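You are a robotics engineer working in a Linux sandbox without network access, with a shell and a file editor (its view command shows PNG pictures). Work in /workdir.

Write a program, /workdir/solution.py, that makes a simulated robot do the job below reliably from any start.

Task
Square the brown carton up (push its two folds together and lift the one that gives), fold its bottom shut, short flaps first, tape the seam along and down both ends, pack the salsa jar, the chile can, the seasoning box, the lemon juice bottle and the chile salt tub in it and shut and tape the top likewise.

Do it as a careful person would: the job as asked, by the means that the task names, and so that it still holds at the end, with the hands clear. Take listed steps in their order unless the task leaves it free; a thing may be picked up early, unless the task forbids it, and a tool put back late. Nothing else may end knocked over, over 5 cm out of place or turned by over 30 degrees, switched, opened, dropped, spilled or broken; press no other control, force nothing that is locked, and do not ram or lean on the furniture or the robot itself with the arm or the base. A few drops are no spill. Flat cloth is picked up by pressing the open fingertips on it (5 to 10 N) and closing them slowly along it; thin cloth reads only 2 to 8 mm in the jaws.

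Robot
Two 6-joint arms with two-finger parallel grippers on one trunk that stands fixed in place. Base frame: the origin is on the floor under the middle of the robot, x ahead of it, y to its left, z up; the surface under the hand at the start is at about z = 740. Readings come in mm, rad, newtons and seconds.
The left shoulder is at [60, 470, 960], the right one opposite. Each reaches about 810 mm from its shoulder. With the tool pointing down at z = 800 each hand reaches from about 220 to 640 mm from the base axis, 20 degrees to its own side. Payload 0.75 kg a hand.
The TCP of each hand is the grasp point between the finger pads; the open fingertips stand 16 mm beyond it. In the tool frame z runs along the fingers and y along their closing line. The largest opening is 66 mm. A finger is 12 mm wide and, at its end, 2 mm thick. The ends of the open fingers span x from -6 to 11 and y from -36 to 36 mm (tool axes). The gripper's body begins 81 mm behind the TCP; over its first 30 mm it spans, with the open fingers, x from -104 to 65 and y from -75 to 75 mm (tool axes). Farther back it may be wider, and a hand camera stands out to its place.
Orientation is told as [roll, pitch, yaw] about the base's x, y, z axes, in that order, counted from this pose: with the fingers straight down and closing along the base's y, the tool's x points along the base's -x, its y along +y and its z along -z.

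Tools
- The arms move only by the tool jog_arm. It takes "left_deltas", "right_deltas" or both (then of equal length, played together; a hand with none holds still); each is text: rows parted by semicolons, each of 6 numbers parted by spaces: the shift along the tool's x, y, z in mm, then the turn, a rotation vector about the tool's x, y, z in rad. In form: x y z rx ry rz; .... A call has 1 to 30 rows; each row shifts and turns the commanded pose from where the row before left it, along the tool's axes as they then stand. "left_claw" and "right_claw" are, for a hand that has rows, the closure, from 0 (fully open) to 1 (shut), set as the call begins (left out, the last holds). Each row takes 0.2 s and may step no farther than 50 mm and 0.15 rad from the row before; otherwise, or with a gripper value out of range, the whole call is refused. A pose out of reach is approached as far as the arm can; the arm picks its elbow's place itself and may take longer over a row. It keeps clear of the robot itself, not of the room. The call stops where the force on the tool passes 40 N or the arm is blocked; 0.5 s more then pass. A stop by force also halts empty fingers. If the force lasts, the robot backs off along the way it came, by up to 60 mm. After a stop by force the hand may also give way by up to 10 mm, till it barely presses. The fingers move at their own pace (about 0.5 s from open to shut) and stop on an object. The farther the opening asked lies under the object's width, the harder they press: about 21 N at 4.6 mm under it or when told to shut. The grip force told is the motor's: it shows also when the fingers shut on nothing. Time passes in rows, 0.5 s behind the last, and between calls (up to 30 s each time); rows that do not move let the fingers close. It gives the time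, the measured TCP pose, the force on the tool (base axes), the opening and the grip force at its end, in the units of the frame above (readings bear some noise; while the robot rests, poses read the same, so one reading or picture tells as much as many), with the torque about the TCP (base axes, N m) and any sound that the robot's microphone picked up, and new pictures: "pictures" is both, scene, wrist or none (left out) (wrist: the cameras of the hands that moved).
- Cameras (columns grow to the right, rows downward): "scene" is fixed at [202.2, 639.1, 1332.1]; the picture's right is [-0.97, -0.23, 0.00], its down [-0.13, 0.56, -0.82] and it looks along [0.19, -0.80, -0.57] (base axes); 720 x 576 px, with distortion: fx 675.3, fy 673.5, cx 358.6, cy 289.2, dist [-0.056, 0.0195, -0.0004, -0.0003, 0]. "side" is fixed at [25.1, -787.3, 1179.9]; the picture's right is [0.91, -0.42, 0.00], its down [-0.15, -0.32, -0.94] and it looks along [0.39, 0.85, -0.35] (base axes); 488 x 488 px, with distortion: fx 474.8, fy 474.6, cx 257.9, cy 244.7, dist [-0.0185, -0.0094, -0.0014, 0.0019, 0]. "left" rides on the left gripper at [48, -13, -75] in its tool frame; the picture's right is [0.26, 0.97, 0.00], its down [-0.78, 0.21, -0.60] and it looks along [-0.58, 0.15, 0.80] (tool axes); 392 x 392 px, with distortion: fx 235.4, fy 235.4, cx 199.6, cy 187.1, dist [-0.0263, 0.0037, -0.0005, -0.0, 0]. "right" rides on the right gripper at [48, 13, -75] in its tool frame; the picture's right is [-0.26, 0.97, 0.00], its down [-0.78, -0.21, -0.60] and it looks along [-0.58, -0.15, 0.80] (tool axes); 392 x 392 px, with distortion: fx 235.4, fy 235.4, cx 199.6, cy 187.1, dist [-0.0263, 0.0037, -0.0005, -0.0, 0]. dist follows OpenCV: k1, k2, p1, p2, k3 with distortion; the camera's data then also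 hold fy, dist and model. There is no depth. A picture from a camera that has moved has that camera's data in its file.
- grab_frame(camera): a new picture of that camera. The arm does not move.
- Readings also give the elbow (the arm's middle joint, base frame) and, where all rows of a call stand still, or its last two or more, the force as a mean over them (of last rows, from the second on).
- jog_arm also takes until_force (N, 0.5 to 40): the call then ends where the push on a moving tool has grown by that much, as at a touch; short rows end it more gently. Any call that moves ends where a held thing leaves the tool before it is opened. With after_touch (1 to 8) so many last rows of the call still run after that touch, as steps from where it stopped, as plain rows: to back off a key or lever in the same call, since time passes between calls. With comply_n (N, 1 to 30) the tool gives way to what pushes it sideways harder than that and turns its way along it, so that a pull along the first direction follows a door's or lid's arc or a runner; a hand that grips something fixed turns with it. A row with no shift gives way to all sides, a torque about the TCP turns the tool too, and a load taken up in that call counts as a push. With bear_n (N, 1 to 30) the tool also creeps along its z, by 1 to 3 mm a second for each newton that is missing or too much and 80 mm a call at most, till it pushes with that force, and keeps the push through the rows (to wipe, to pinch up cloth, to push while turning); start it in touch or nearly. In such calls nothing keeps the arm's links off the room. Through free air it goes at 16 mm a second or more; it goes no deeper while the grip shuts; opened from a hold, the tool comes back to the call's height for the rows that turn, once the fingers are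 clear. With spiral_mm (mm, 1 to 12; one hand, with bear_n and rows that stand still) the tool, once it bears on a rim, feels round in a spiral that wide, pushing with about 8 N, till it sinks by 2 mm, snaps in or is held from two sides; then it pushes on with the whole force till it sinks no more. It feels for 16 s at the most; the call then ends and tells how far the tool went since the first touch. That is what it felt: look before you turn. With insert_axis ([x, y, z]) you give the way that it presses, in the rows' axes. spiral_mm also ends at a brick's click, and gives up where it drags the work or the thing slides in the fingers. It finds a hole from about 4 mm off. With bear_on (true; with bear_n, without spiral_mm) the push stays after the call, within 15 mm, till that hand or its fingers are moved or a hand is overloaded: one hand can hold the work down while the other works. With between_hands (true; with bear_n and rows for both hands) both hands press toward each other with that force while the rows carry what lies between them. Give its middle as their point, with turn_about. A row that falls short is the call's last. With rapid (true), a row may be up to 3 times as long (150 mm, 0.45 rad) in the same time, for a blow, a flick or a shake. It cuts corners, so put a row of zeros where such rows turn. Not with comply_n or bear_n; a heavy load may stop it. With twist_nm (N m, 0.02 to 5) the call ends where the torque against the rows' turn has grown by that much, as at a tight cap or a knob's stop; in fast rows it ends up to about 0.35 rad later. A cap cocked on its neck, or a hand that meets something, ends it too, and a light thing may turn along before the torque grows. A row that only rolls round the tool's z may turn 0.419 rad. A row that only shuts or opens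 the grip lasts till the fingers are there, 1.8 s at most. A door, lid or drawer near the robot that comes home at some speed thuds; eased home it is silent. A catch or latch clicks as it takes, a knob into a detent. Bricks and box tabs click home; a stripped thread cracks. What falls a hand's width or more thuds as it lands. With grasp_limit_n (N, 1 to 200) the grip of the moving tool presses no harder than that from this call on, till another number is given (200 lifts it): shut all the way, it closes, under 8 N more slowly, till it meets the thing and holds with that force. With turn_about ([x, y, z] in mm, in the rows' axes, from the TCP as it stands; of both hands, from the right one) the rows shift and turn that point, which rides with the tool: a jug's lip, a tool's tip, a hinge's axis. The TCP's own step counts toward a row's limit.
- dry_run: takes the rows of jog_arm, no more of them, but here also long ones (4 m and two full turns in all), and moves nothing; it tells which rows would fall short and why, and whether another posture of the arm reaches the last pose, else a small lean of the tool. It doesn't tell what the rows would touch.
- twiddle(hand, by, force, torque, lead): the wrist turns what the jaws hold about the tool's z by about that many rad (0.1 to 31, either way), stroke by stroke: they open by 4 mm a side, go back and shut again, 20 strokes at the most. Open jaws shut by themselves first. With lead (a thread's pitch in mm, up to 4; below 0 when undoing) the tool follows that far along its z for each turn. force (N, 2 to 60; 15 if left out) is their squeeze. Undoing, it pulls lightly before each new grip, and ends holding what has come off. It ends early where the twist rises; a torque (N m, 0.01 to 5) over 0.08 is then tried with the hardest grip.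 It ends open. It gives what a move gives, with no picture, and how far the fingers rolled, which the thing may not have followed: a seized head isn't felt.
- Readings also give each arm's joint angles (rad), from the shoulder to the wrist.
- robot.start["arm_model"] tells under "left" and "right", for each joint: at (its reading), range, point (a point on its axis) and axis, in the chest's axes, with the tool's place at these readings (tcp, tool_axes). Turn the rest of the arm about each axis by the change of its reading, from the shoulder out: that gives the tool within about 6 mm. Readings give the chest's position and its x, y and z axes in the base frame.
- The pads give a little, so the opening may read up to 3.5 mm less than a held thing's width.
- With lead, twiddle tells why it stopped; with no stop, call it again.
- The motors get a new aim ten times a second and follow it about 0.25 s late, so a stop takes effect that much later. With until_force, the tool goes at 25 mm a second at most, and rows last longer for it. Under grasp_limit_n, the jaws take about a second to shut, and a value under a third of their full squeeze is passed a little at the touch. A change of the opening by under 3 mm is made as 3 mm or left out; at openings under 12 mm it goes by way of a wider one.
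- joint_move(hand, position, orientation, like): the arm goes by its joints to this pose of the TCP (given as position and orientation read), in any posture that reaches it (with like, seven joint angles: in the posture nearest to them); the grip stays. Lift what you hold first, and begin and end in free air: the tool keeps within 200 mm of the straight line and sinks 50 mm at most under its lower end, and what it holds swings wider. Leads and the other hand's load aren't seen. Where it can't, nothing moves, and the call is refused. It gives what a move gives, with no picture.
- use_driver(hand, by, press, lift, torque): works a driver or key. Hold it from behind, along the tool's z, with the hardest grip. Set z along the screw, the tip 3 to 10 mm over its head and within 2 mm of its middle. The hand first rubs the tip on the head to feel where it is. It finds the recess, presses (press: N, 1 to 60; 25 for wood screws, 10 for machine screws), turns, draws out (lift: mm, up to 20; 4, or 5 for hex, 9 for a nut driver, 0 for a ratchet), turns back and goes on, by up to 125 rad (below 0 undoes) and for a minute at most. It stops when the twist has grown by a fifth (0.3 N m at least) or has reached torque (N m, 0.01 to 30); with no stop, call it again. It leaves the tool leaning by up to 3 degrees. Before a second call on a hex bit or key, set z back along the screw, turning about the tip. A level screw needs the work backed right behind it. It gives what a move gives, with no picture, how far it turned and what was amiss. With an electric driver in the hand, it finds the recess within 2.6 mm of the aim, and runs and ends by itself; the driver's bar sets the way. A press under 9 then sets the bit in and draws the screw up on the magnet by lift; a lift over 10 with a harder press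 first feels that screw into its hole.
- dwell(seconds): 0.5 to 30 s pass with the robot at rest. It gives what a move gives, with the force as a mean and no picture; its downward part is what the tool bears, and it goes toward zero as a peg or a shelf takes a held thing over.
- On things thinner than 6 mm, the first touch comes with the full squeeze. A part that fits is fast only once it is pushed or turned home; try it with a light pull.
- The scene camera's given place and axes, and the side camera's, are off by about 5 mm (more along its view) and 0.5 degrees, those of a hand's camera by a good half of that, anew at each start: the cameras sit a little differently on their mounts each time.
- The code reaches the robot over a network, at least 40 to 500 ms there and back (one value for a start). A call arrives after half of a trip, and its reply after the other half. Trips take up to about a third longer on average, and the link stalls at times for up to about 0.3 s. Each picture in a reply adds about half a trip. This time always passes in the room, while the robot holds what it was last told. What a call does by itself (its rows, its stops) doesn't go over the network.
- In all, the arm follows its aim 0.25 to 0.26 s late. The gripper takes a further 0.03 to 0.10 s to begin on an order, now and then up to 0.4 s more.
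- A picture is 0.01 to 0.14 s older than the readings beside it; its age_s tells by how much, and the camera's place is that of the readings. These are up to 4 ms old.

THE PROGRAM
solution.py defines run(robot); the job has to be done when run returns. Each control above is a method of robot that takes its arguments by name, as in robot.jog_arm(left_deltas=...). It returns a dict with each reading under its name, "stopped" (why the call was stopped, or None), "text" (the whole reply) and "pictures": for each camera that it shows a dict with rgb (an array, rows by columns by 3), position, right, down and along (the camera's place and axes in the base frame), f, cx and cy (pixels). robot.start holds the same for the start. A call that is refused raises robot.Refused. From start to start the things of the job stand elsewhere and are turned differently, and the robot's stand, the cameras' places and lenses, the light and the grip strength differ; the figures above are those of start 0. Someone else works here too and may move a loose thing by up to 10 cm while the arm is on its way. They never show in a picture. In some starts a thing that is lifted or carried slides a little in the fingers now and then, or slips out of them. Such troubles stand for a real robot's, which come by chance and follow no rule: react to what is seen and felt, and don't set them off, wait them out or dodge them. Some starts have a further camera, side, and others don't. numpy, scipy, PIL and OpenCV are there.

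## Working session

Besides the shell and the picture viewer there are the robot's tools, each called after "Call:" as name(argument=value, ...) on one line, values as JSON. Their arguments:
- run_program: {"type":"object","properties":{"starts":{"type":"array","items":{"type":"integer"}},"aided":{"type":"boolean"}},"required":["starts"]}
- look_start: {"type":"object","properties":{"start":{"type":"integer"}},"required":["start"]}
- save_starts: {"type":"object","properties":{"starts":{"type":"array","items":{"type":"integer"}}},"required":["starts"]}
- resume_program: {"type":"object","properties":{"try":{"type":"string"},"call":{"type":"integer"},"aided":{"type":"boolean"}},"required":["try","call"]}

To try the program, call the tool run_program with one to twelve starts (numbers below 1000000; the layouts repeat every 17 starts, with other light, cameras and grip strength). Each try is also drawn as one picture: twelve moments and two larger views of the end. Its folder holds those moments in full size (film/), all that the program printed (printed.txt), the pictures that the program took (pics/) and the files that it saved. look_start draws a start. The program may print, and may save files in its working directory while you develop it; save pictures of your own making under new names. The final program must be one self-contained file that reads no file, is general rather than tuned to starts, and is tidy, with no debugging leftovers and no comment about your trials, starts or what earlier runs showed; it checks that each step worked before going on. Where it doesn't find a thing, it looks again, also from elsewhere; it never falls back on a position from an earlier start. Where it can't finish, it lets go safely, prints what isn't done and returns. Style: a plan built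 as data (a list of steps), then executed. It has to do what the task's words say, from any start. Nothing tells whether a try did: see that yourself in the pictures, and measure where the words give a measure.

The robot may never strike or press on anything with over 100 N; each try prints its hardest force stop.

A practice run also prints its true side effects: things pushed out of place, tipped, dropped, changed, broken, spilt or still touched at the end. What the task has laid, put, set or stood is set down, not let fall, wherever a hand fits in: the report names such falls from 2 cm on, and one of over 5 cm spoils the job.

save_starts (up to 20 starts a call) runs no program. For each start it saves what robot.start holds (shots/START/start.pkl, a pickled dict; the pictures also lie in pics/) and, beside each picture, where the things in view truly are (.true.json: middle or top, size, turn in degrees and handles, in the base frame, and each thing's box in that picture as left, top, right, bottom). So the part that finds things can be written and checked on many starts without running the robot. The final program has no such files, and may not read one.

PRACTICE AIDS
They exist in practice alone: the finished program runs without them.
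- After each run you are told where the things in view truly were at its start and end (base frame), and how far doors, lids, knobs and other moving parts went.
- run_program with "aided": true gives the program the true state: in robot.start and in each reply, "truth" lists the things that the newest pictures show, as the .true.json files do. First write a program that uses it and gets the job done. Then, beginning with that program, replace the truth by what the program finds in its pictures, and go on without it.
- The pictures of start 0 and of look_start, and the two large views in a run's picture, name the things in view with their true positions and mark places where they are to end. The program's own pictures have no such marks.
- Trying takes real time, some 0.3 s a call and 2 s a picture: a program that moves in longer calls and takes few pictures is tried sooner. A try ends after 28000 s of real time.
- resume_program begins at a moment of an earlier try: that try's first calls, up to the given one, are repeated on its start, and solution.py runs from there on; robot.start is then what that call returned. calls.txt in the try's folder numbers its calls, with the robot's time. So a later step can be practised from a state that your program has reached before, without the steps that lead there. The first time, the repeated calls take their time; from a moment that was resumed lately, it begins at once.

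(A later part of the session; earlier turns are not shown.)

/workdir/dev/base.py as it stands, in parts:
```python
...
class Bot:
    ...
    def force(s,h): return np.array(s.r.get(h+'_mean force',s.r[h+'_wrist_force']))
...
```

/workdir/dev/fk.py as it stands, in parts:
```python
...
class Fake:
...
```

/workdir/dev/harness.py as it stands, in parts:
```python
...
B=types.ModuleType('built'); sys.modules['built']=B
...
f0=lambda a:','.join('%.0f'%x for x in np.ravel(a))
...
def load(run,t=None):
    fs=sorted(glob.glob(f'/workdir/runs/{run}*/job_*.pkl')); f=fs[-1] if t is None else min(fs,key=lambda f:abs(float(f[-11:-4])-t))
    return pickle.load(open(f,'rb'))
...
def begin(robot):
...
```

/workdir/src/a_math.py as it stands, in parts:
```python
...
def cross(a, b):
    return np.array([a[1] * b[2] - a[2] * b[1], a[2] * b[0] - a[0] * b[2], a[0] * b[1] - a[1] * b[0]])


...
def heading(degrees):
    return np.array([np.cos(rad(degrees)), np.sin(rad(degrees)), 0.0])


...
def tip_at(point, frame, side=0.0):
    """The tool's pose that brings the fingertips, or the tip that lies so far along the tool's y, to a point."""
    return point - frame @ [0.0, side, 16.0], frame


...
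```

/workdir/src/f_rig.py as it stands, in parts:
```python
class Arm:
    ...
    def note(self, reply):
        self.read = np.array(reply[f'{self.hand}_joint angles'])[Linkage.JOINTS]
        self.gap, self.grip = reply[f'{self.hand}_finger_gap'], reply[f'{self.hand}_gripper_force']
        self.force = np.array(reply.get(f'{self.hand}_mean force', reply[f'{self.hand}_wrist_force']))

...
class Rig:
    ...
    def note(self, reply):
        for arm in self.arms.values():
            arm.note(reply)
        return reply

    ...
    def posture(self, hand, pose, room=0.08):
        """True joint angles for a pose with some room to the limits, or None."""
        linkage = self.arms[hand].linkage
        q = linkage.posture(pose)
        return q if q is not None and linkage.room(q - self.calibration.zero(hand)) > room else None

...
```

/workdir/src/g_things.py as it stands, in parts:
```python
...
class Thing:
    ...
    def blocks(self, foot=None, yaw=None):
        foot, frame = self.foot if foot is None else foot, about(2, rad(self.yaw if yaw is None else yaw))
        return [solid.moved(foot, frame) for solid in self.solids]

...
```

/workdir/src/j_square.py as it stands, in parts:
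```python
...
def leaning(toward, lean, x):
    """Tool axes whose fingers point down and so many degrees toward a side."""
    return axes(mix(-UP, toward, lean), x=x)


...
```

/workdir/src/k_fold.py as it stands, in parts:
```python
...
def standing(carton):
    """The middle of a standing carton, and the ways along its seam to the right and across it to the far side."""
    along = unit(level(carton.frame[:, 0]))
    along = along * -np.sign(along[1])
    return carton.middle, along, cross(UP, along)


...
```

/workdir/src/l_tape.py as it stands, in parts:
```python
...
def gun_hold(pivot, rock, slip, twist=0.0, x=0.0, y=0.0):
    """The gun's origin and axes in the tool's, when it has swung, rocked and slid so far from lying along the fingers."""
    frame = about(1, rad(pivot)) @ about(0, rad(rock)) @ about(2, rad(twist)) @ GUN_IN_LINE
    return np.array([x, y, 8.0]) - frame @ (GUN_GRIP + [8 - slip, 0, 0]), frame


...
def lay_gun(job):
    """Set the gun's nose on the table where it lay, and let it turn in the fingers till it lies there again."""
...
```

View /tmp/m1.png

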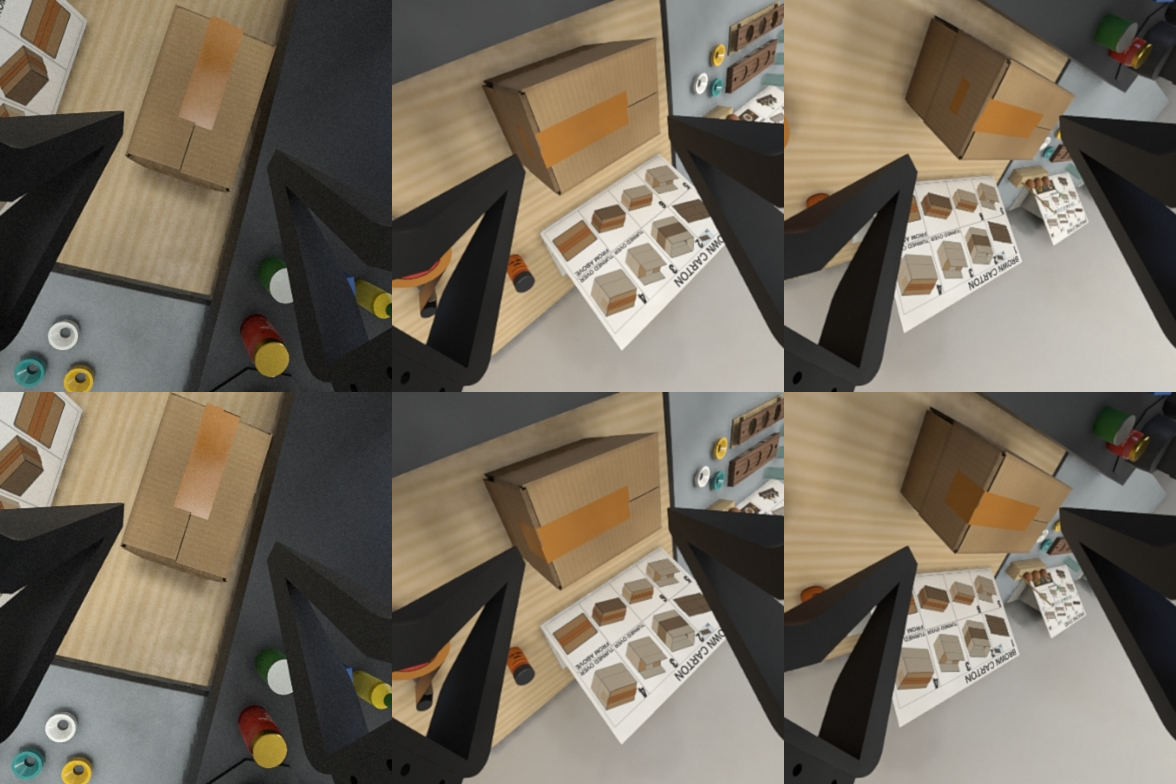

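```bash
cd /workdir; cat > dev/st.py <<'E'
"""sounds and roller path in tape strokes: python3 dev/st.py RUN JOBTIME T0 T1"""
exec(open('/workdir/dev/fk.py').read())
run=sys.argv[1]; job,k,T=load(run,float(sys.argv[2])); L=pickle.load(open(glob.glob(f'/workdir/runs/{run}*/log.pkl')[0],'rb'))
M,u,v=B.standing(job.carton); a=job.arms['right']; print('seat',job.gun.seat)
for n,kw,r in L:
    if 'right_deltas' in kw and float(sys.argv[3])<=r['time_s']<=float(sys.argv[4]):
        a.note(r); p,R=a.pose; o=''
        for rock in (-1,7.8):
            s=job.gun.seat.copy(); s[1]=rock; O,F=B.gun_hold(*s); d=p+R@(O+F@B.GUN_ROLLER)-M; o+=f" {f0([d@u,d[2]-55,d@v])}"
        print(f"{r['time_s']:.1f}",o,'F',f0([a.force@u,a.force[2]]),'g%.1f'%a.gap,r.get('heard',''),[k for k in r if 'sound' in k])
E
timeout 100 python3 dev/st.py 104_start0 496.9 350 385;  timeout 100 python3 dev/st.py 104_start0 496.9 441 476
```

```text
seat [ -7.3   7.8  11.4   1.1 -11.1   2.8]
353.0  -17,39,15 16,22,14 F 6,-11 g21.8  []
353.9  -17,40,19 15,23,18 F 5,-12 g21.8  []
355.8  -17,9,16 16,-8,16 F -3,8 g22.1 rip []
356.7  -14,6,15 19,-11,15 F -5,6 g22.4  []
358.8  21,4,15 54,-13,15 F -7,4 g22.4 rip []
361.3  68,2,18 100,-16,18 F -6,4 g22.4 rip, rip []
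364.2  110,-1,21 140,-22,21 F -4,3 g22.8 rip []
365.7  122,7,19 151,-16,19 F -2,-1 g23.1  []
368.0  141,7,19 168,-19,19 F -1,-1 g23.1  []
370.8  143,-16,18 165,-45,18 F -1,-1 g23.1  []
372.9  105,-14,18 123,-46,17 F 9,1 g23.8 snap, rip []
373.8  105,-16,19 123,-48,18 F 10,1 g23.8  []
375.1  103,-29,18 121,-61,18 F 8,1 g24.1  []
378.4  94,-24,14 120,-50,14 F 3,-8 g24.4  []
382.0  91,-30,17 125,-46,17 F 8,-9 g24.1 snap []
seat [ -7.3   7.8  11.4   1.1 -11.1   2.8]
444.3  -23,44,-2 10,26,-1 F 6,-11 g21.8  []
446.2  -24,10,-1 9,-7,0 F -4,9 g22.1 rip []
447.1  -22,8,1 11,-9,2 F -5,7 g22.1  []
449.2  16,4,-3 49,-13,-2 F -7,5 g22.4 rip []
451.7  64,3,0 96,-15,2 F -4,4 g22.4 rip, rip []
454.6  106,2,3 136,-19,5 F -3,3 g22.4 rip []
456.3  117,11,3 146,-12,4 F -3,-1 g22.4  []
458.6  136,11,3 163,-15,4 F -1,-2 g22.4  []
461.3  140,-10,3 162,-40,4 F -2,-2 g22.4  []
463.4  103,-9,2 120,-41,3 F 10,1 g24.4 rip []
464.4  102,-11,3 120,-44,4 F 11,1 g24.8  []
465.6  101,-24,4 119,-56,4 F 10,1 g24.8  []
468.9  92,-21,-1 119,-47,-0 F 4,-9 g24.8  []
472.5  89,-30,-0 123,-46,0 F 8,-11 g24.8 snap []
475.6  128,92,5 158,70,6 F -2,-11 g23.1  []
```

```bash
cd /workdir && cat > /tmp/c2.py <<'E'
exec(open('/workdir/dev/fk.py').read())
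J=load('104_start1'); job,k=begin(Fake(1,J)); rig=job.rig
print(job.gun_home,{n:[f0(b.middle) for b in bs][:2] for n,bs in rig.things.items()})
cl=B.Rig.clearance
def c(s,hand,path,gap,blocks):
    r=cl(s,hand,path,gap,blocks); print(len(path),'%.0f'%r,[(n,round(cl(s,hand,path,gap,b))) for n,b in [*s.things.items(),('arm',s.arms['left'].blocks())] if cl(s,hand,path,gap,b)<25]); return r
B.Rig.clearance=c
try: B.lay_gun(job)
except Trouble as e: print(e)
J=load('104_start2',184.9); job,k=begin(Fake(2,J)); rig=job.rig; B.Rig.clearance=cl
for y in (150,175,190):
  for lean in (25,35,45):
    crease=np.array([320,y-105,740.]); along=heading(-92)
    print(y,lean,[rig.posture('right',tip_at(crease+4*UP+r*mix(along,UP,a),B.leaning(-along,lean,-cross(UP,along)),-34),0.04) is not None for a,r in((100,122),(108,119),(120,112),(136,107))])
E
timeout 100 python3 /tmp/c2.py | cut -c1-250 | awk 'NR<14||NR>34'; grep -n " 316.1 " runs/104_start0/calls.txt
```

```text
(array([ 449.3, -382.4,  740. ]), np.float64(5.0)) {'ledge': ['-135,0,808'], 'table': ['400,0,690'], 'unknown': ['739,0,960', '719,0,800'], 'carton': ['221,-30,864', '284,-145,864'], 'seasoning box': ['574,-76,779'], 'lemon juice bottle': ['577,185,7
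1 72 []
1 -7 [('unknown', -7)]
11 -7 [('unknown', -7)]
12 -8 [('unknown', -8)]
14 -7 [('unknown', -7)]
15 -8 [('unknown', -8)]
19 -7 [('unknown', -7)]
13 -10 [('unknown', -10)]
17 -7 [('unknown', -7)]
19 -8 [('unknown', -8)]
16 -10 [('unknown', -10)]
19 -8 [('unknown', -8)]
38 -15 [('unknown', -15)]
no free way for the right hand
150 25 [True, True, True, True]
150 35 [True, True, True, True]
150 45 [True, True, True, True]
175 25 [True, True, True, False]
175 35 [True, True, True, True]
175 45 [True, True, True, True]
190 25 [True, True, False, False]
190 35 [True, True, True, True]
190 45 [True, True, True, True]
190:190 316.1 s jog_arm
```

```bash
cd /workdir && wc -l src/*.py && cat src/j_square.py
```

```text
   148 src/a_math.py
    75 src/b_kin.py
    97 src/c_view.py
   141 src/d_carton.py
   174 src/e_fit.py
   288 src/f_rig.py
   111 src/g_things.py
   162 src/h_job.py
   143 src/i_carry.py
   163 src/j_square.py
   231 src/k_fold.py
   201 src/l_tape.py
    28 src/m_turn.py
   109 src/n_pack.py
    47 src/o_shut.py
    51 src/y_recover.py
    53 src/z_plan.py
  2222 total
def front_wall(carton):
    """The middle of the lying carton's lowest wall, on the table, and the ways to its right fold and its far flaps."""
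    along = unit(level(carton.frame[:, 0]))
    return level(carton.plates()[0][0]) + TABLE_Z * UP, along, cross(UP, along)


def leaning(toward, lean, x):
    """Tool axes whose fingers point down and so many degrees toward a side."""
    return axes(mix(-UP, toward, lean), x=x)


def pressing(middle, along, height):
    """Both hands' shut fingertips on the flat carton, where it lies on the table."""
    return {hand: tip_at(middle + at * along + height * UP, leaning(-SIDE[hand] * along, 25, -cross(UP, along)))
            for hand, at in (('left', -70), ('right', 90))}


def straighten(job):
    """Slide the flat carton, under two fingertips, to where both hands can work on it."""
    rig = job.rig
    for attempt in range(6):
        job.observe(reach=12)
        middle, along, _ = front_wall(job.carton)
        swing = wrap(-90 - bearing(along))
        if abs(middle[0] - job.site[0] - 3) < 9 + attempt and abs(middle[1] - job.site[1]) < 18 and abs(swing) < 4 + attempt:
            return
        rig.travel(pressing(middle, along, 40), claw=dict.fromkeys(HANDS, 0))
        down = dict.fromkeys(HANDS, -7.0 * UP)
        rig.go(pressing(middle, along, 10), step=10, push=down)
        grip = {hand: job.arms[hand].tip() for hand in HANDS}
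        way = [pressing(middle + (job.site - middle) * k, heading(bearing(along) + swing * k), 10) for k in (0.33, 0.67, 1)]
        rig.go(*[{hand: raised(pose, grip[hand][2] - TABLE_Z - 14) for hand, pose in station.items()} for station in way],
               step=14, swing=0.07, push=down)
        tips = {hand: job.arms[hand].tip() for hand in HANDS}
        rig.go({hand: raised(job.arms[hand].pose, 2.0) for hand in HANDS})
        rig.shift(dict.fromkeys(HANDS, 50.0))
        turned = wrap(bearing(tips['right'] - tips['left']) - bearing(grip['right'] - grip['left']))
        centre = sum(tips.values()) / 2 + about(2, rad(turned)) @ (job.carton.middle - sum(grip.values()) / 2)
        job.believe(flat_carton(centre, bearing(along) + turned))
    raise Trouble('the flat carton could not be slid into place')


def hold_lower_flap(job):
    """Press the left fingertips on the narrow strip by which the lower far flap sticks out under the upper one."""
    rig, arm = job.rig, job.arms['left']
    middle, along, far = front_wall(job.carton)
    frame = turn(rad(-25) * far) @ leaning(-far, 29, -along)
    edge = -2.0 * np.sign(frame[:, 1] @ far)

    def probe(out):
        """Where the fingertips come down, as a distance from the wall's middle and a height."""
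        point = middle + 12 * along + out * far
        rig.go({'left': tip_at(point + 22 * UP, frame, edge)}, step=10)
        rig.go({'left': tip_at(point + 5 * UP, frame, edge)}, step=5, push={'left': -5.0 * UP})
        return (arm.tip(edge) - middle) @ far, arm.tip(edge)[2]

    rig.travel({'left': tip_at(middle + 12 * along + 106 * far + 45 * UP, frame, edge)}, claw={'left': 0})
    (inside, top), outside, aim = probe(110), 135.0, 121.5
    astray = np.clip(inside - 110, -3, 3)
    for attempt in range(9):
        out, height = probe(aim - astray)
        astray += 0.7 * (out - aim)
        if 4 < top - height < 10:
            rig.go({'left': arm.pose}, step=2, push={'left': -15.0 * UP})
            return
        inside, outside = (max(inside, out), outside) if top - height <= 4 else (inside, min(outside, out))
        aim = np.clip((inside + outside) / 2, min(outside - 3, 121.5), max(inside + 3, 121.5))
    raise Trouble('the lower flap could not be held')


def lifting(crease, along, angle, radius, height=4.0):
    """The right hand's lower finger at the right wall's outer fold, as the wall stands at an angle."""
    point = crease + height * UP + radius * mix(along, UP, angle)
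    return {'right': tip_at(point, leaning(-along, 25, -cross(UP, along)), -34)}


def start_fold(job):
    """Hold the flat carton down and lift its right fold until it keeps a gap."""
    rig = job.rig
    for attempt in range(4):
        middle, along, far = front_wall(job.carton)
        crease = middle + 105 * along + 35 * far
        rig.travel(lifting(crease, along, 0, 154, 40), claw={'right': 66})
        hold_lower_flap(job)
        rig.go(lifting(crease, along, 0, 154, 6), step=15)
        rig.settle('right')
        rig.go(lifting(crease, along, 0, 148, 2), lifting(crease, along, 0, 133, 2), step=5)
        fold = (job.arms['right'].tip(-34) - crease) @ along
        rig.go(*[lifting(crease, along, angle, fold - 9 - angle / 4) for angle in (2, 8, 16, 26, 36, 44)], step=6)
        rig.go(lifting(crease, along, 30, 136), lifting(crease, along, 12, 140), lifting(crease, along, 12, 170), step=10)
        rig.shift({'left': 30 * far + 50 * UP, 'right': 60 * UP})
        job.believe(job.carton.set({'walls': 12.0}))
        job.observe({'walls': (2, 32)})
        if job.carton.angles['walls'] > 7.5:
            return
    raise Trouble('the carton could not be started')


def pushing(crease, along, angle):
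    """The right hand's shut fingers against the right wall, just under its outer fold, as it stands at an angle."""
    point = crease + SHORT * mix(along, UP, angle) - 6 * along - (9 + angle / 10) * UP
    return {'right': tip_at(point, leaning(-along, 22, -cross(UP, along)))}


def between_folds(job, contact, gap, back=0.0):
    """Set the left fingertips down as a stop for the left fold, so far to the right, and bring the right hand to the right fold.

    Returns where the right wall's lower crease lies once the carton has slid to the stop.
    """
    rig, (middle, along, _) = job.rig, front_wall(job.carton)
    stop = tip_at(middle - 120 * along + 5 * UP, leaning(along, 42, -along))
    ready = raised(contact(middle + 105 * along)['right'], (34 + back) * along)
    rig.travel({'left': raised(stop, 45.0), 'right': raised(ready, 8 * along + 30 * UP)}, claw={'left': 66, 'right': gap})
    if back:
        rig.go({'left': stop}, step=12)
        rig.go({'left': raised(stop, (back + 12) * along)}, step=8)
    rig.go({'left': raised(stop, (back + 12 * bool(back)) * along), 'right': ready}, step=12, push={'left': -6.0 * UP})
    crease = middle + ((job.arms['left'].tip() - middle) @ along + 215) * along
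    rig.go(contact(crease), step=6)
    return crease


def opened(carton, crease, angle):
    """The lying carton with its right wall's lower crease at a place and its walls at an angle."""
    middle, along, _ = front_wall(carton)
    return carton.set({'walls': angle}).changed(dict(zip('xy', crease - middle - 105 * along)))


def push_folds(job):
    """Push the two folds together, the right one rising, until the walls are square; they spring half way back."""
    rig = job.rig
    for attempt in range(3):
        along, begin = front_wall(job.carton)[1], max(job.carton.angles['walls'], 10.0)
        crease = between_folds(job, lambda crease: pushing(crease, along, begin), 0)
        rig.go(*[pushing(crease, along, angle) for angle in [*np.arange(begin + 8, 88, 10), 93]], step=10)
        rig.go(*[pushing(crease + 6 * along, along, angle) for angle in (80, 65, 50)], pushing(crease + 50 * along, along, 50), step=14)
        rig.shift({'left': 50 * UP - 20 * along})
        job.believe(opened(job.carton, crease, 46.0))
        job.observe({'walls': (4, 70)})
        if job.carton.angles['walls'] > 36:
            return
    raise Trouble('the carton does not open')


def square_up(job):
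    """Bend the walls well past square, so that they stay square."""
    rig = job.rig
    for attempt in range(3):
        along, begin = front_wall(job.carton)[1], job.carton.angles['walls']
        crease = between_folds(job, lambda crease: lifting(crease, along, begin, 125), 66, max(front_wall(job.carton)[0][1] - 120, 0))
        rig.go(*[lifting(crease, along, angle, 123) for angle in np.arange(begin + 8, 95, 10)], lifting(crease, along, 100, 122), step=10)
        down = {'right': -10.0 * UP}
        rig.go(lifting(crease, along, 108, 119), step=5, push={'left': -6.0 * UP, **down})
        stop = job.arms['left'].target
        rig.go({'left': raised(stop, 30 * UP - 60 * along)}, {'left': raised(stop, 170 * UP - 130 * along)})
        rig.go(lifting(crease, along, 120, 112), lifting(crease, along, 136, 107), step=10, push=down)
        rig.go(lifting(crease, along, 120, 114), lifting(crease, along, 90, 122), step=12)
        rig.shift({'right': 70 * along + 20 * UP}, step=20)
        job.believe(opened(job.carton, crease, 79.0))
        job.observe({'walls': (40, 100)})
        if job.carton.angles['walls'] > 70:
            return
    raise Trouble('the carton does not stay square')
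```

```bash
cd /workdir && cat src/f_rig.py
```

```text
class Arm:
    """One arm: where it truly is, and what it must be told to get somewhere in spite of sag and friction."""
    STIFFNESS = np.array([100.0, 240.0, 300.0, 70.0, 125.0, 30.0])

    def __init__(self, hand, linkage, calibration, start):
        self.hand, self.linkage, self.calibration = hand, linkage, calibration
        self.lag = np.array([[0, 2.3], [-15, 10], [-7, 8], [0, 4], [0, 4], [0, 3.5]]) / 1000
        self.doubt = np.tile(np.diag([6e-3, 2e-3]) ** 2, (6, 1, 1))
        self.way, self.push = np.zeros(6), np.zeros(3)
        self.carry([])
        self.note(start)
        self.aim, self.told = self.read, self.read + self.lag[:, 0]

    def note(self, reply):
        self.read = np.array(reply[f'{self.hand}_joint angles'])[Linkage.JOINTS]
        self.gap, self.grip = reply[f'{self.hand}_finger_gap'], reply[f'{self.hand}_gripper_force']
        self.force = np.array(reply.get(f'{self.hand}_mean force', reply[f'{self.hand}_wrist_force']))

    def carry(self, blocks, point=(0.0, 0.0, 0.0)):
        """Note what the hand holds, as blocks in the tool's axes, and the point that it presses with."""
        self.cargo, self.load, self.point = blocks, [block.skin(15) for block in blocks], np.array(point)

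    @property
    def joints(self):
        return self.read + self.calibration.zero(self.hand)

    @property
    def goal(self):
        """The true joint angles that the arm was last sent to."""
        return self.aim + self.calibration.zero(self.hand)

    @property
    def pose(self):
        return self.linkage.pose(self.joints)

    @property
    def target(self):
        return self.linkage.pose(self.goal)

    def tip(self, side=0.0):
        place, frame = self.pose
        return place + frame @ [0.0, side, 16.0]

    def row(self, q, push, limit):
        """The row that sends the arm to true joint angles, where it presses with a force."""
        aim = q - self.calibration.zero(self.hand)
        self.way = np.clip(self.way + (aim - self.aim) / 0.0015, -1, 1)
        told = aim + self.lag[:, 0] + self.lag[:, 1] * self.way
        if push.any():
            told = told + self.linkage.jacobian(q, self.point).T @ push / 1000 / self.STIFFNESS
        before = self.linkage.pose(self.told)
        for share in (1.0, 0.9, 0.8, 0.6, 0.4, 0.2):
            reached = self.told + share * (told - self.told)
            after = self.linkage.pose(reached)
            row = np.r_[(after[0] - before[0]) @ before[1], turn_of(before[1].T @ after[1])]
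            if norm(row[:3]) < 49.5 * limit and norm(row[3:]) < 0.149 * limit:
                break
        self.aim, self.told, self.push = aim, reached, push
        return ' '.join(f'{value:.5f}' for value in row)

    def learn(self):
        """Improve sag and friction from where the arm came to rest in free air."""
        for j in range(6):
            use = np.array([1.0, self.way[j]])
            self.doubt[j] += np.diag([3e-3, 2e-4]) ** 2
            gain = self.doubt[j] @ use / (use @ self.doubt[j] @ use + 1e-3 ** 2)
            self.lag[j] += gain * (self.told[j] - self.read[j] - use @ self.lag[j])
            self.doubt[j] -= np.outer(gain, use @ self.doubt[j])
        self.lag[:, 1] = np.clip(self.lag[:, 1], 0.001, 0.016)

    def halt(self):
        """After a stop the robot takes the arm's place for its aim."""
        self.aim, self.told, self.push = self.read, self.read, np.zeros(3)
        self.doubt[:, 0, 0] += 6e-3 ** 2

    def blocks(self, q=None, laden=True):
        """The arm, the hand and what it holds as blocks."""
        elbow, wrist, place, frame = self.linkage.links(self.joints if q is None else q)
        parts = PALM[self.hand] + [Block((0, side * (self.gap / 2 + 12), -27), (18, 12, 43)) for side in (-1, 1)]
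        limbs = [Block((a + b) / 2, (38, 38, norm(b - a) / 2 + 20), axes(b - a, x=UP + 0.01 * AHEAD), 25)
                 for a, b in ((self.linkage.shoulder, elbow), (elbow, wrist))]
        return limbs + [part.moved(place, frame) for part in parts + self.cargo * laden]

    def points(self, q, gap):
        """Points all over the hand and on what it carries."""
        place, frame = self.linkage.pose(q)
        return place + np.vstack([hand_points(self.hand, gap)] + self.load) @ frame.T


class Rig:
    """Both arms and the cameras. Poses are true ones, in the base frame; a station maps hands to poses."""

    def __init__(self, robot):
        self.robot = robot
        linkages = {hand: Linkage(hand, robot.start) for hand in HANDS}
        self.calibration = Calibration(linkages)
        self.arms = {hand: Arm(hand, linkages[hand], self.calibration, robot.start) for hand in HANDS}
        self.fixed_cameras = [camera for camera in ('scene', 'side') if camera in robot.start['pictures']]
        self.things = {'ledge': [LEDGE], 'table': [Block((400, 0, TABLE_Z - 50), (900, 900, 50))]}
        self.casts = {camera: np.zeros(2) for camera in Calibration.SLOTS}

    def note(self, reply):
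        for arm in self.arms.values():
            arm.note(reply)
        return reply

    def picture(self, camera):
        """A new picture, with what the arms cover marked."""
        reply = self.robot.grab_frame(camera=camera)
        own = self.arms.get(camera)
        picture = Picture(camera, reply['pictures'][camera], own.read if own else None, self.casts[camera])
        pose = self.calibration.camera(picture)
        for arm in self.arms.values():
            if arm is own:
                place, frame = arm.pose
                for side in (-1, 1):
                    picture.hide(place + finger_points(arm.gap, side) @ frame.T, pose, 8)
            else:
                for block in arm.blocks(laden=False):
                    picture.hide(block.corners(), pose, 4)
        return picture

    def play(self, paths, claw=None, push=None, **options):
        """Run the arms through lists of true joint angles. Tells why they were stopped, if they were."""
        count = max(len(path) for path in paths.values())
        before = {hand: self.arms[hand].push for hand in paths}
        for first in range(0, count, 30):
            call = dict(options)
            for hand, path in paths.items():
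                last = np.array((push or {}).get(hand, np.zeros(3)), float)
                call[f'{hand}_deltas'] = '; '.join(
                    self.arms[hand].row(path[min(k, len(path) - 1)], last + (before[hand] - last) * max(1 - (k + 1) / min(count, 4), 0),
                                        3 if options.get('rapid') else 1) for k in range(first, min(first + 30, count)))
                if hand in (claw or {}):
                    call[f'{hand}_claw'] = float(np.clip(1 - claw[hand] / 66, 0, 1))
            stopped = self.note(self.robot.jog_arm(**call))['stopped']
            if stopped:
                for hand in paths:
                    self.arms[hand].halt()
                require('until_force' in options, f'the arm was stopped: {stopped}')
                return stopped
        return None

    def anchor(self, hand):
        """Rows only ever shift the robot's aim; this move by the joints sets it, so that it is known."""
        arm = self.arms[hand]
        told = arm.aim + arm.lag[:, 0] + arm.lag[:, 1] * arm.way
        place, frame = arm.linkage.pose(told)
        angles = Rotation.from_matrix(frame @ TOOL_AT_REST).as_euler('xyz')
        self.note(self.robot.joint_move(hand=hand, position=place.tolist(), orientation=angles.tolist(),
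                                        like=np.insert(told, 2, 0.0).tolist()))
        arm.told = told

    def joint_path(self, hand, poses, q=None):
        """The joint angles along poses, or None if the arm cannot follow them."""
        linkage, path = self.arms[hand].linkage, [self.arms[hand].goal if q is None else q]
        for pose in poses:
            q = linkage.nearest(pose, path[-1])
            if q is None or linkage.room(q - self.calibration.zero(hand)) < 0.02 or np.abs(q - path[-1]).max() > 0.6:
                return None
            path.append(q)
        return path[1:]

    def go(self, *stations, step=30.0, swing=0.1, **options):
        """Move in straight lines through stations. `claw` maps hands to openings, `push` to forces."""
        poses = {hand: [self.arms[hand].target] for hand in stations[0]}
        for station in stations:
            count = max(len(line(poses[hand][-1], station[hand], step, swing)) for hand in poses)
            for hand, way in poses.items():
                way += line(way[-1], station[hand], count=count)
        paths = {hand: self.joint_path(hand, way[1:]) for hand, way in poses.items()}
        require(all(paths.values()), 'a pose is out of reach')
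        return self.play(paths, **options)

    def shift(self, shifts, **options):
        return self.go({hand: raised(self.arms[hand].target, by) for hand, by in shifts.items()}, **options)

    def claw(self, openings, rows=1, **options):
        paths = {hand: [self.arms[hand].goal] * rows for hand in openings}
        return self.play(paths, claw=openings, push={hand: self.arms[hand].push for hand in openings}, **options)

    def settle(self, *hands, within=1.8, tries=2):
        """In free air, correct what sag and friction have left."""
        for attempt in range(tries + 1):
            astray = []
            for hand in hands:
                arm = self.arms[hand]
                arm.learn()
                if norm(arm.pose[0] - arm.target[0]) > within and attempt < tries:
                    missing = arm.aim - arm.read
                    arm.way = np.where(np.abs(missing) > 0.0012, np.sign(missing), arm.way)
                    astray.append(hand)
            hands = astray
            if not hands:
                return
            self.play({hand: [self.arms[hand].goal] for hand in hands})

    def clearance(self, hand, path, gap, blocks):
        """The least distance between a hand and some blocks along a path."""
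        points = np.vstack([self.arms[hand].points(q, gap) for q in path])
        low, high = points.min(0), points.max(0)
        least = 100.0
        for block in blocks:
            extent = np.abs(block.frame) @ block.half + least
            if (block.middle - extent < high).all() and (block.middle + extent > low).all():
                near = points[(np.abs(points - block.middle) < extent).all(1)]
                least = min(least, block.distance(near).min()) if len(near) else least
        return least

    def obstacles(self, *but):
        return [block for name, blocks in self.things.items() if name not in but for block in blocks]

    def posture(self, hand, pose, room=0.08):
        """True joint angles for a pose with some room to the limits, or None."""
        linkage = self.arms[hand].linkage
        q = linkage.posture(pose)
        return q if q is not None and linkage.room(q - self.calibration.zero(hand)) > room else None

    def workable(self, hand, poses, gap=66.0, but=None, room=0.08):
        """How well a hand can run through poses: its least clearance (mm, up to 100), or None if it cannot."""
        q = self.posture(hand, poses[0], room)
        way = [step for a, b in zip(poses, poses[1:]) for step in line(a, b, 25, 0.12)]
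        path = None if q is None else self.joint_path(hand, poses[:1] + way, q)
        if path is None or min(self.arms[hand].linkage.room(q - self.calibration.zero(hand)) for q in path) < room:
            return None
        return 100.0 if but is None else self.clearance(hand, path, gap, self.obstacles(*but))

    def effort(self, hand, pose, start=None):
        """About how many seconds a hand takes to get to a pose."""
        q = self.arms[hand].linkage.posture(pose)
        return float(np.abs((q - (self.arms[hand].goal if start is None else start)) * [2, 2, 2, 1, 1, 1]).max())

    def sweep(self, hand, postures, pace):
        """Joint angles that run evenly from posture to posture."""
        linkage, path = self.arms[hand].linkage, []
        for a, b in zip(postures, postures[1:]):
            poses = [linkage.pose(a + (b - a) * k / 6) for k in range(7)]
            need = max(max(norm(q[0] - p[0]) / 34, norm(turn_of(p[1].T @ q[1])) / 0.115) for p, q in zip(poses, poses[1:]))
            count = int(np.ceil(max(6 * need, np.abs(b - a).max() / 0.13, 0.1) / pace))
            path += [a + (b - a) * k / count for k in range(1, count + 1)]
        return path

    def route(self, hand, pose, gap, pace, blocks):
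        """A free way to a pose: the direct one if that is clear, else one that first rises."""
        arm = self.arms[hand]
        first, last = arm.goal, self.posture(hand, pose, 0.03)
        require(last is not None, 'a pose is out of reach')
        margin = min([20.0] + [0.7 * self.clearance(hand, [q], gap, blocks) - 1 for q in (first, last)])
        home = self.posture(hand, rest_pose(hand))
        ups = [[[]] + [[q] for q in (self.posture(hand, raised(end, by)) for by in (50, 110, 180)) if q is not None]
               for end in (arm.target, pose)]
        plans = [[first] + a + middle + b + [last] for a in ups[0] for b in ups[1] for middle in ([], [home])]
        for plan in sorted(plans, key=lambda qs: sum(np.abs((b - a) * [3, 3, 3, 1, 1, 1]).max() + 0.1 for a, b in zip(qs, qs[1:]))):
            if self.clearance(hand, self.sweep(hand, plan, 1.0), gap, blocks) >= margin:
                return self.sweep(hand, plan, pace)
        raise Trouble(f'no free way for the {hand} hand')

    def travel(self, station, claw=None, pace=1.9, within=None):
        """Move through free air to a station, round whatever is known to be in the way."""
        gaps = {hand: max(self.arms[hand].gap, (claw or {}).get(hand, 0)) for hand in station}
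        others = {hand: [] if OTHER[hand] in station else self.arms[OTHER[hand]].blocks() for hand in station}
        paths = {hand: self.route(hand, pose, gaps[hand], pace, self.obstacles() + others[hand]) for hand, pose in station.items()}
        if len(paths) == 2:
            pairs = [[paths[hand][min(k, len(paths[hand]) - 1)] for hand in HANDS] for k in range(max(map(len, paths.values())))]
            apart = [self.clearance('left', [a], gaps['left'], self.arms['right'].blocks(b)) for a, b in pairs]
            if min(apart) < min(30, apart[0] - 2, apart[-1] - 2):
                outer = max(HANDS, key=lambda hand: -SIDE[hand] * self.arms[hand].pose[0][1])
                self.travel({outer: rest_pose(outer)}, None, pace)
                for hand in (OTHER[outer], outer):
                    self.travel({hand: station[hand]}, claw, pace, within)
                return
        rest = int(pace > 1)
        self.play({hand: path + path[-1:] * rest for hand, path in paths.items()}, claw, **({'rapid': True} if rest else {}))
        self.settle(*station, within=within or 0, tries=2 if within else 0)


def rest_pose(hand):
    """Where a hand waits, clear of the work."""
    return np.array([270.0, -SIDE[hand] * 330.0, 1060.0]), axes(-UP, x=-AHEAD)


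def view_pose(hand, place, at, side):
    """The tool's pose at a place whose camera, on the given side of the hand, sees a point clear of the fingers."""
    seat, sight = np.array([48.0, 13.0 * SIDE[hand], -75.0]), axes([-0.31, -0.08 * SIDE[hand], 0.95], x=AHEAD)
    place, frame = np.array(place, float), np.zeros((3, 3))
    for _ in range(3):
        frame = axes(at - place - frame @ seat, x=side) @ sight.T
    return place, frame
```

```bash
cd /workdir && cat src/l_tape.py
```

```text
GUN_GRIP, GUN_ROLLER = np.array([-93.8, -16.9, 29.0]), np.array([141.5, -50.5, 29.0])
GUN_ROLL, GUN_SEAT = (36.0, 8.5), np.array([3.0, 3.0, 15.0, 0.0, 0.0, 0.0])
GUN_IN_LINE = np.array([[0.0, 0.0, -1.0], [0.0, 1.0, 0.0], [1.0, 0.0, 0.0]])


def gun_grasp(gun):
    frame = about(2, rad(gun.yaw))
    return gun.foot + frame @ GUN_GRIP - UP, axes(-UP, x=-frame[:, 0])


def gun_hold(pivot, rock, slip, twist=0.0, x=0.0, y=0.0):
    """The gun's origin and axes in the tool's, when it has swung, rocked and slid so far from lying along the fingers."""
    frame = about(1, rad(pivot)) @ about(0, rad(rock)) @ about(2, rad(twist)) @ GUN_IN_LINE
    return np.array([x, y, 8.0]) - frame @ (GUN_GRIP + [8 - slip, 0, 0]), frame


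def carry_gun(job, values):
    job.gun.seat, job.gun.hold = np.array(values, float), gun_hold(*values)
    origin, frame = job.gun.hold
    job.arms['right'].carry([solid.moved(origin, frame) for solid in job.gun.solids], origin + frame @ GUN_ROLLER)


def measure_gun(job, pictures):
    """See from its red and orange parts how the gun sits in the fingers."""
    place, frame = job.arms['right'].pose
    parts = [('red', Block((-65, -17, 29), (40, 9, 14)).corners()), ('orange', lathe((54, 5), (54, 53), at=GUN_ROLL)),
             ('orange', np.vstack([lathe((12, 5), (12, 53), at=GUN_ROLLER[:2]), [(108, -10, 5), (108, -10, 53)]])),
             ('red', lathe((38, 54), at=GUN_ROLL))]
    views = []
    for picture, pose in job.views(pictures):
        shares = {colour: picture.share(colour) for colour in ('red', 'orange')}
        other = (1 - np.maximum(*shares.values())) * (picture.blind == 0)
        facing = (pose[0] - place) @ frame @ job.gun.hold[1][:, 2] > 60
        views.append((picture, pose, parts[:3 + int(facing)], {colour: row_sums(share - other) for colour, share in shares.items()}))

    def misfit(values):
        origin, axes_in_tool = gun_hold(*values)
        total = 25 * np.sum(((values - GUN_SEAT) / [12, 6, 14, 2, 4, 3]) ** 2)
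        for picture, pose, shown, sums in views:
            for colour, points in shown:
                pixels = picture.project(place + (origin + points @ axes_in_tool.T) @ frame.T, pose)[0]
                total -= sum_within(sums[colour], pixels)
        return total

    best = job.gun.seat
    for size in (6.0, 2.0):
        found = minimize(misfit, best, method='Nelder-Mead', options={
            'initial_simplex': best + np.vstack([np.zeros(6), size * np.eye(6)]), 'xatol': 0.1, 'fatol': 2, 'maxfev': 400})
        best = found.x
    carry_gun(job, best)
    return -found.fun / len(views)


def sight_gun(job):
    """Hold the gun over the carton and look at both."""
    rig = job.rig
    rig.travel(rolling(job, 75, 70, 45), pace=0.8)
    place, frame = job.arms['right'].pose
    at = (job.carton.middle + 55 * UP + 2 * (place + frame @ (job.gun.hold[0] + job.gun.hold[1] @ [*GUN_ROLL, 29]))) / 3
    pictures = [job.look({'left': job.viewpoint('left', at, 330, azimuths, (30, 42))})[0] for azimuths in ((105, 120), (48, 60))]
    score = measure_gun(job, pictures)
    require(score > 600, 'the tape gun is not in the hand')
    job.accept(job.locate(pictures, {}, 12))


def take_gun(job):
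    """Take the lying gun by its handle, raise it about its nose, and let it swing down in line with the fingers."""
    rig, gun = job.rig, job.gun
    pick(job, gun, lambda: ('right', gun_grasp(gun)))
    (place, frame), ahead = job.arms['right'].target, heading(gun.yaw)
    job.arms['right'].carry([])
    rig.go(*[{'right': (place + 246 * (ahead + mix(-ahead, UP, angle)) - angle / 2 * ahead, frame)} for angle in (15, 30, 45, 62)], step=15)
    rig.shift({'right': 85 * UP - 10 * ahead}, step=15)
    rig.claw({'right': 0}, rows=6, grasp_limit_n=13)
    rig.claw({'right': 0}, rows=3, grasp_limit_n=200)
    require(job.arms['right'].gap > 12, 'the tape gun is not in the hand')
    carry_gun(job, GUN_SEAT)


def lay_gun(job):
    """Set the gun's nose on the table where it lay, and let it turn in the fingers till it lies there again."""
    rig, gun = job.rig, job.gun
    foot, yaw = job.gun_home
    grip, nose, flat = GUN_GRIP + [8 - gun.seat[2], 0, 0], np.array([153.0, 0.0, 4.0]), about(2, rad(yaw))

    def laying(slope, lean, height=0.0):
        place = foot + flat @ (nose + about(1, rad(slope)) @ (grip - nose)) + height * UP
        return {'right': backed((place, axes(mix(-UP, flat[:, 0], lean), y=flat[:, 1])), 8)}

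    rig.travel(laying(66, 26, 35), pace=0.8)
    rig.go(laying(66, 26, 8), laying(60, 26), laying(52, 24), step=8)
    rig.go(laying(40, 18), laying(28, 10), laying(16, 3), laying(7, 0), step=16, claw={'right': 0}, grasp_limit_n=15)
    rig.go(laying(0, 0), step=8)
    rig.claw({'right': 66}, grasp_limit_n=200)
    job.arms['right'].carry([])
    gun.foot, gun.yaw = foot, yaw
    rig.shift({'right': 80.0})
    if not gun.find(job.views([rig.picture('right')]), near=foot):
        job.seek(gun, foot)
    job.note(gun)


def rolling(job, at, height, pitch, across=0.0):
    """The tool's pose that has the gun's roller so far along the seam and so high over it, the handle leading."""
    middle, along, far = standing(job.carton)
    frame = axes(far, x=mix(-UP, -along, pitch)) @ job.gun.hold[1].T
    return {'right': (middle + at * along + across * far + (55 + height) * UP - frame @ job.arms['right'].point, frame)}


class Stroke:
    """The gun's roller on its way over the carton; places are along the seam, over the top and across the seam."""
    TOP, WALL = 12.0, 121.0

    def __init__(self, job, across):
        self.job, self.rig, self.arm = job, job.rig, job.arms['right']
        middle, along, far = standing(job.carton)
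        self.origin, self.ways = middle + 55 * UP, np.array([along, UP, far])
        self.across, self.bias = across, np.zeros(3)

    def to(self, at, height, pitch, inward=0.0, down=0.0):
        """Roll to a place, pressing with so many newtons; returns by how much the roller misses it."""
        aim = np.array([at, height, self.across]) + self.bias
        self.rig.go(rolling(self.job, *aim[:2], pitch, aim[2]), step=6, swing=0.07,
                    push={'right': -inward * self.ways[0] - down * UP})
        place, frame = self.arm.pose
        reached = self.ways @ (place + frame @ self.arm.point - self.origin)
        self.bias[2] = np.clip(self.bias[2] - 0.5 * (reached[2] - self.across), -10, 10)
        return reached - aim

    def on_top(self, at, pitch):
        miss = self.to(at, self.TOP, pitch, down=8)[1]
        self.bias[1] = np.clip(self.bias[1] + 0.6 * miss, -5, 6)

    def on_wall(self, height):
        miss = self.to(self.WALL - 8, height, 66, inward=8)[0] - 8
        self.bias[0] = np.clip(self.bias[0] + 0.8 * miss, -12, 10)

    def rock(self, angle):
        """Note that the gun has rocked to one end of its play in the fingers."""
        self.job.gun.seat[1] = angle
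        carry_gun(self.job, self.job.gun.seat)


def run_tape(job, across):
    """Lay a strip from the middle of the seam to its right end and down the wall, and cut it on the blade."""
    rig, stroke = job.rig, Stroke(job, across)
    stroke.rock(-1.0)
    rig.go(rolling(job, -24, 44, 40), step=20)
    rig.settle('right')
    for at, pitch in ((-24, 40), (-21, 40), (15, 40), (60, 42), (99, 48)):
        stroke.on_top(at, pitch)
    stroke.bias[1] = 0
    stroke.to(110, 15, 52, down=2)
    stroke.to(132, 14, 58)
    stroke.to(134, -7, 66)
    stroke.rock(7.8)
    for height in (-35, -38, -50):
        stroke.on_wall(height)
    stroke.to(stroke.WALL - 3, -48, 48, inward=4)
    stroke.to(stroke.WALL - 2, -44, 29, inward=3)
    rig.go(rolling(job, 145, -40, 30), rolling(job, 155, 70, 40), step=12)


def taped(job, pictures):
    """Whether pictures show tape on both long flaps from the middle to the right end, and on the wall under it."""
    middle, along, far = standing(job.carton)
    spots = [(middle + at * along + 57 * UP, UP) for at in range(0, 100, 12)]
    spots += [(middle + 109 * along + height * UP, along) for height in (40, 30, 20)]
    gains = []
    for (spot, face), side in itertools.product(spots, (-1, 1)):
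        found = []
        for picture, pose in job.views(pictures):
            pixels, depth = picture.project(spot + side * np.outer([9, 13, 40, 52], far), pose)
            if picture.shows(pixels, depth).all() and unit(pose[0] - spot) @ face > 0.3:
                warmth = picture.sample(picture.tones, pixels[None])[0][:, 1:].sum(1)
                found.append(warmth[:2].mean() - warmth[2:].mean())
        gains.append(max(found, default=np.nan))
    return np.nanmin(gains) > 0.3 and np.isfinite(gains[-6:]).sum() > 2


def tape_half(job):
    """Hold the long flaps shut and tape them from the middle to the right end and down the wall."""
    rig, flaps = job.rig, list(long_flaps(job.carton).values())
    for across in (0, 0, -6, 6):
        centre(job)
        take_gun(job)
        sight_gun(job)
        hold_shut(job)
        run_tape(job, across)
        rig.shift({'left': 60.0})
        lay_gun(job)
        end = job.carton.middle + 70 * standing(job.carton)[1] + 30 * UP
        pictures = job.look({hand: job.viewpoint(hand, job.carton.middle) for hand in HANDS})
        pictures += job.look({'right': job.viewpoint('right', end, 270, (75, 90, 105), (32, 42))})
        if job.accept(job.locate(pictures, {}, 24)) and taped(job, pictures):
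            job.taped_end = right_end(job.carton)
            return
        job.observe(dict.fromkeys(flaps, (30, 92)))
        if min(job.carton.angles[flap] for flap in flaps) < 40:
            fold_long_flaps(job)
    raise Trouble('the tape does not take')
```

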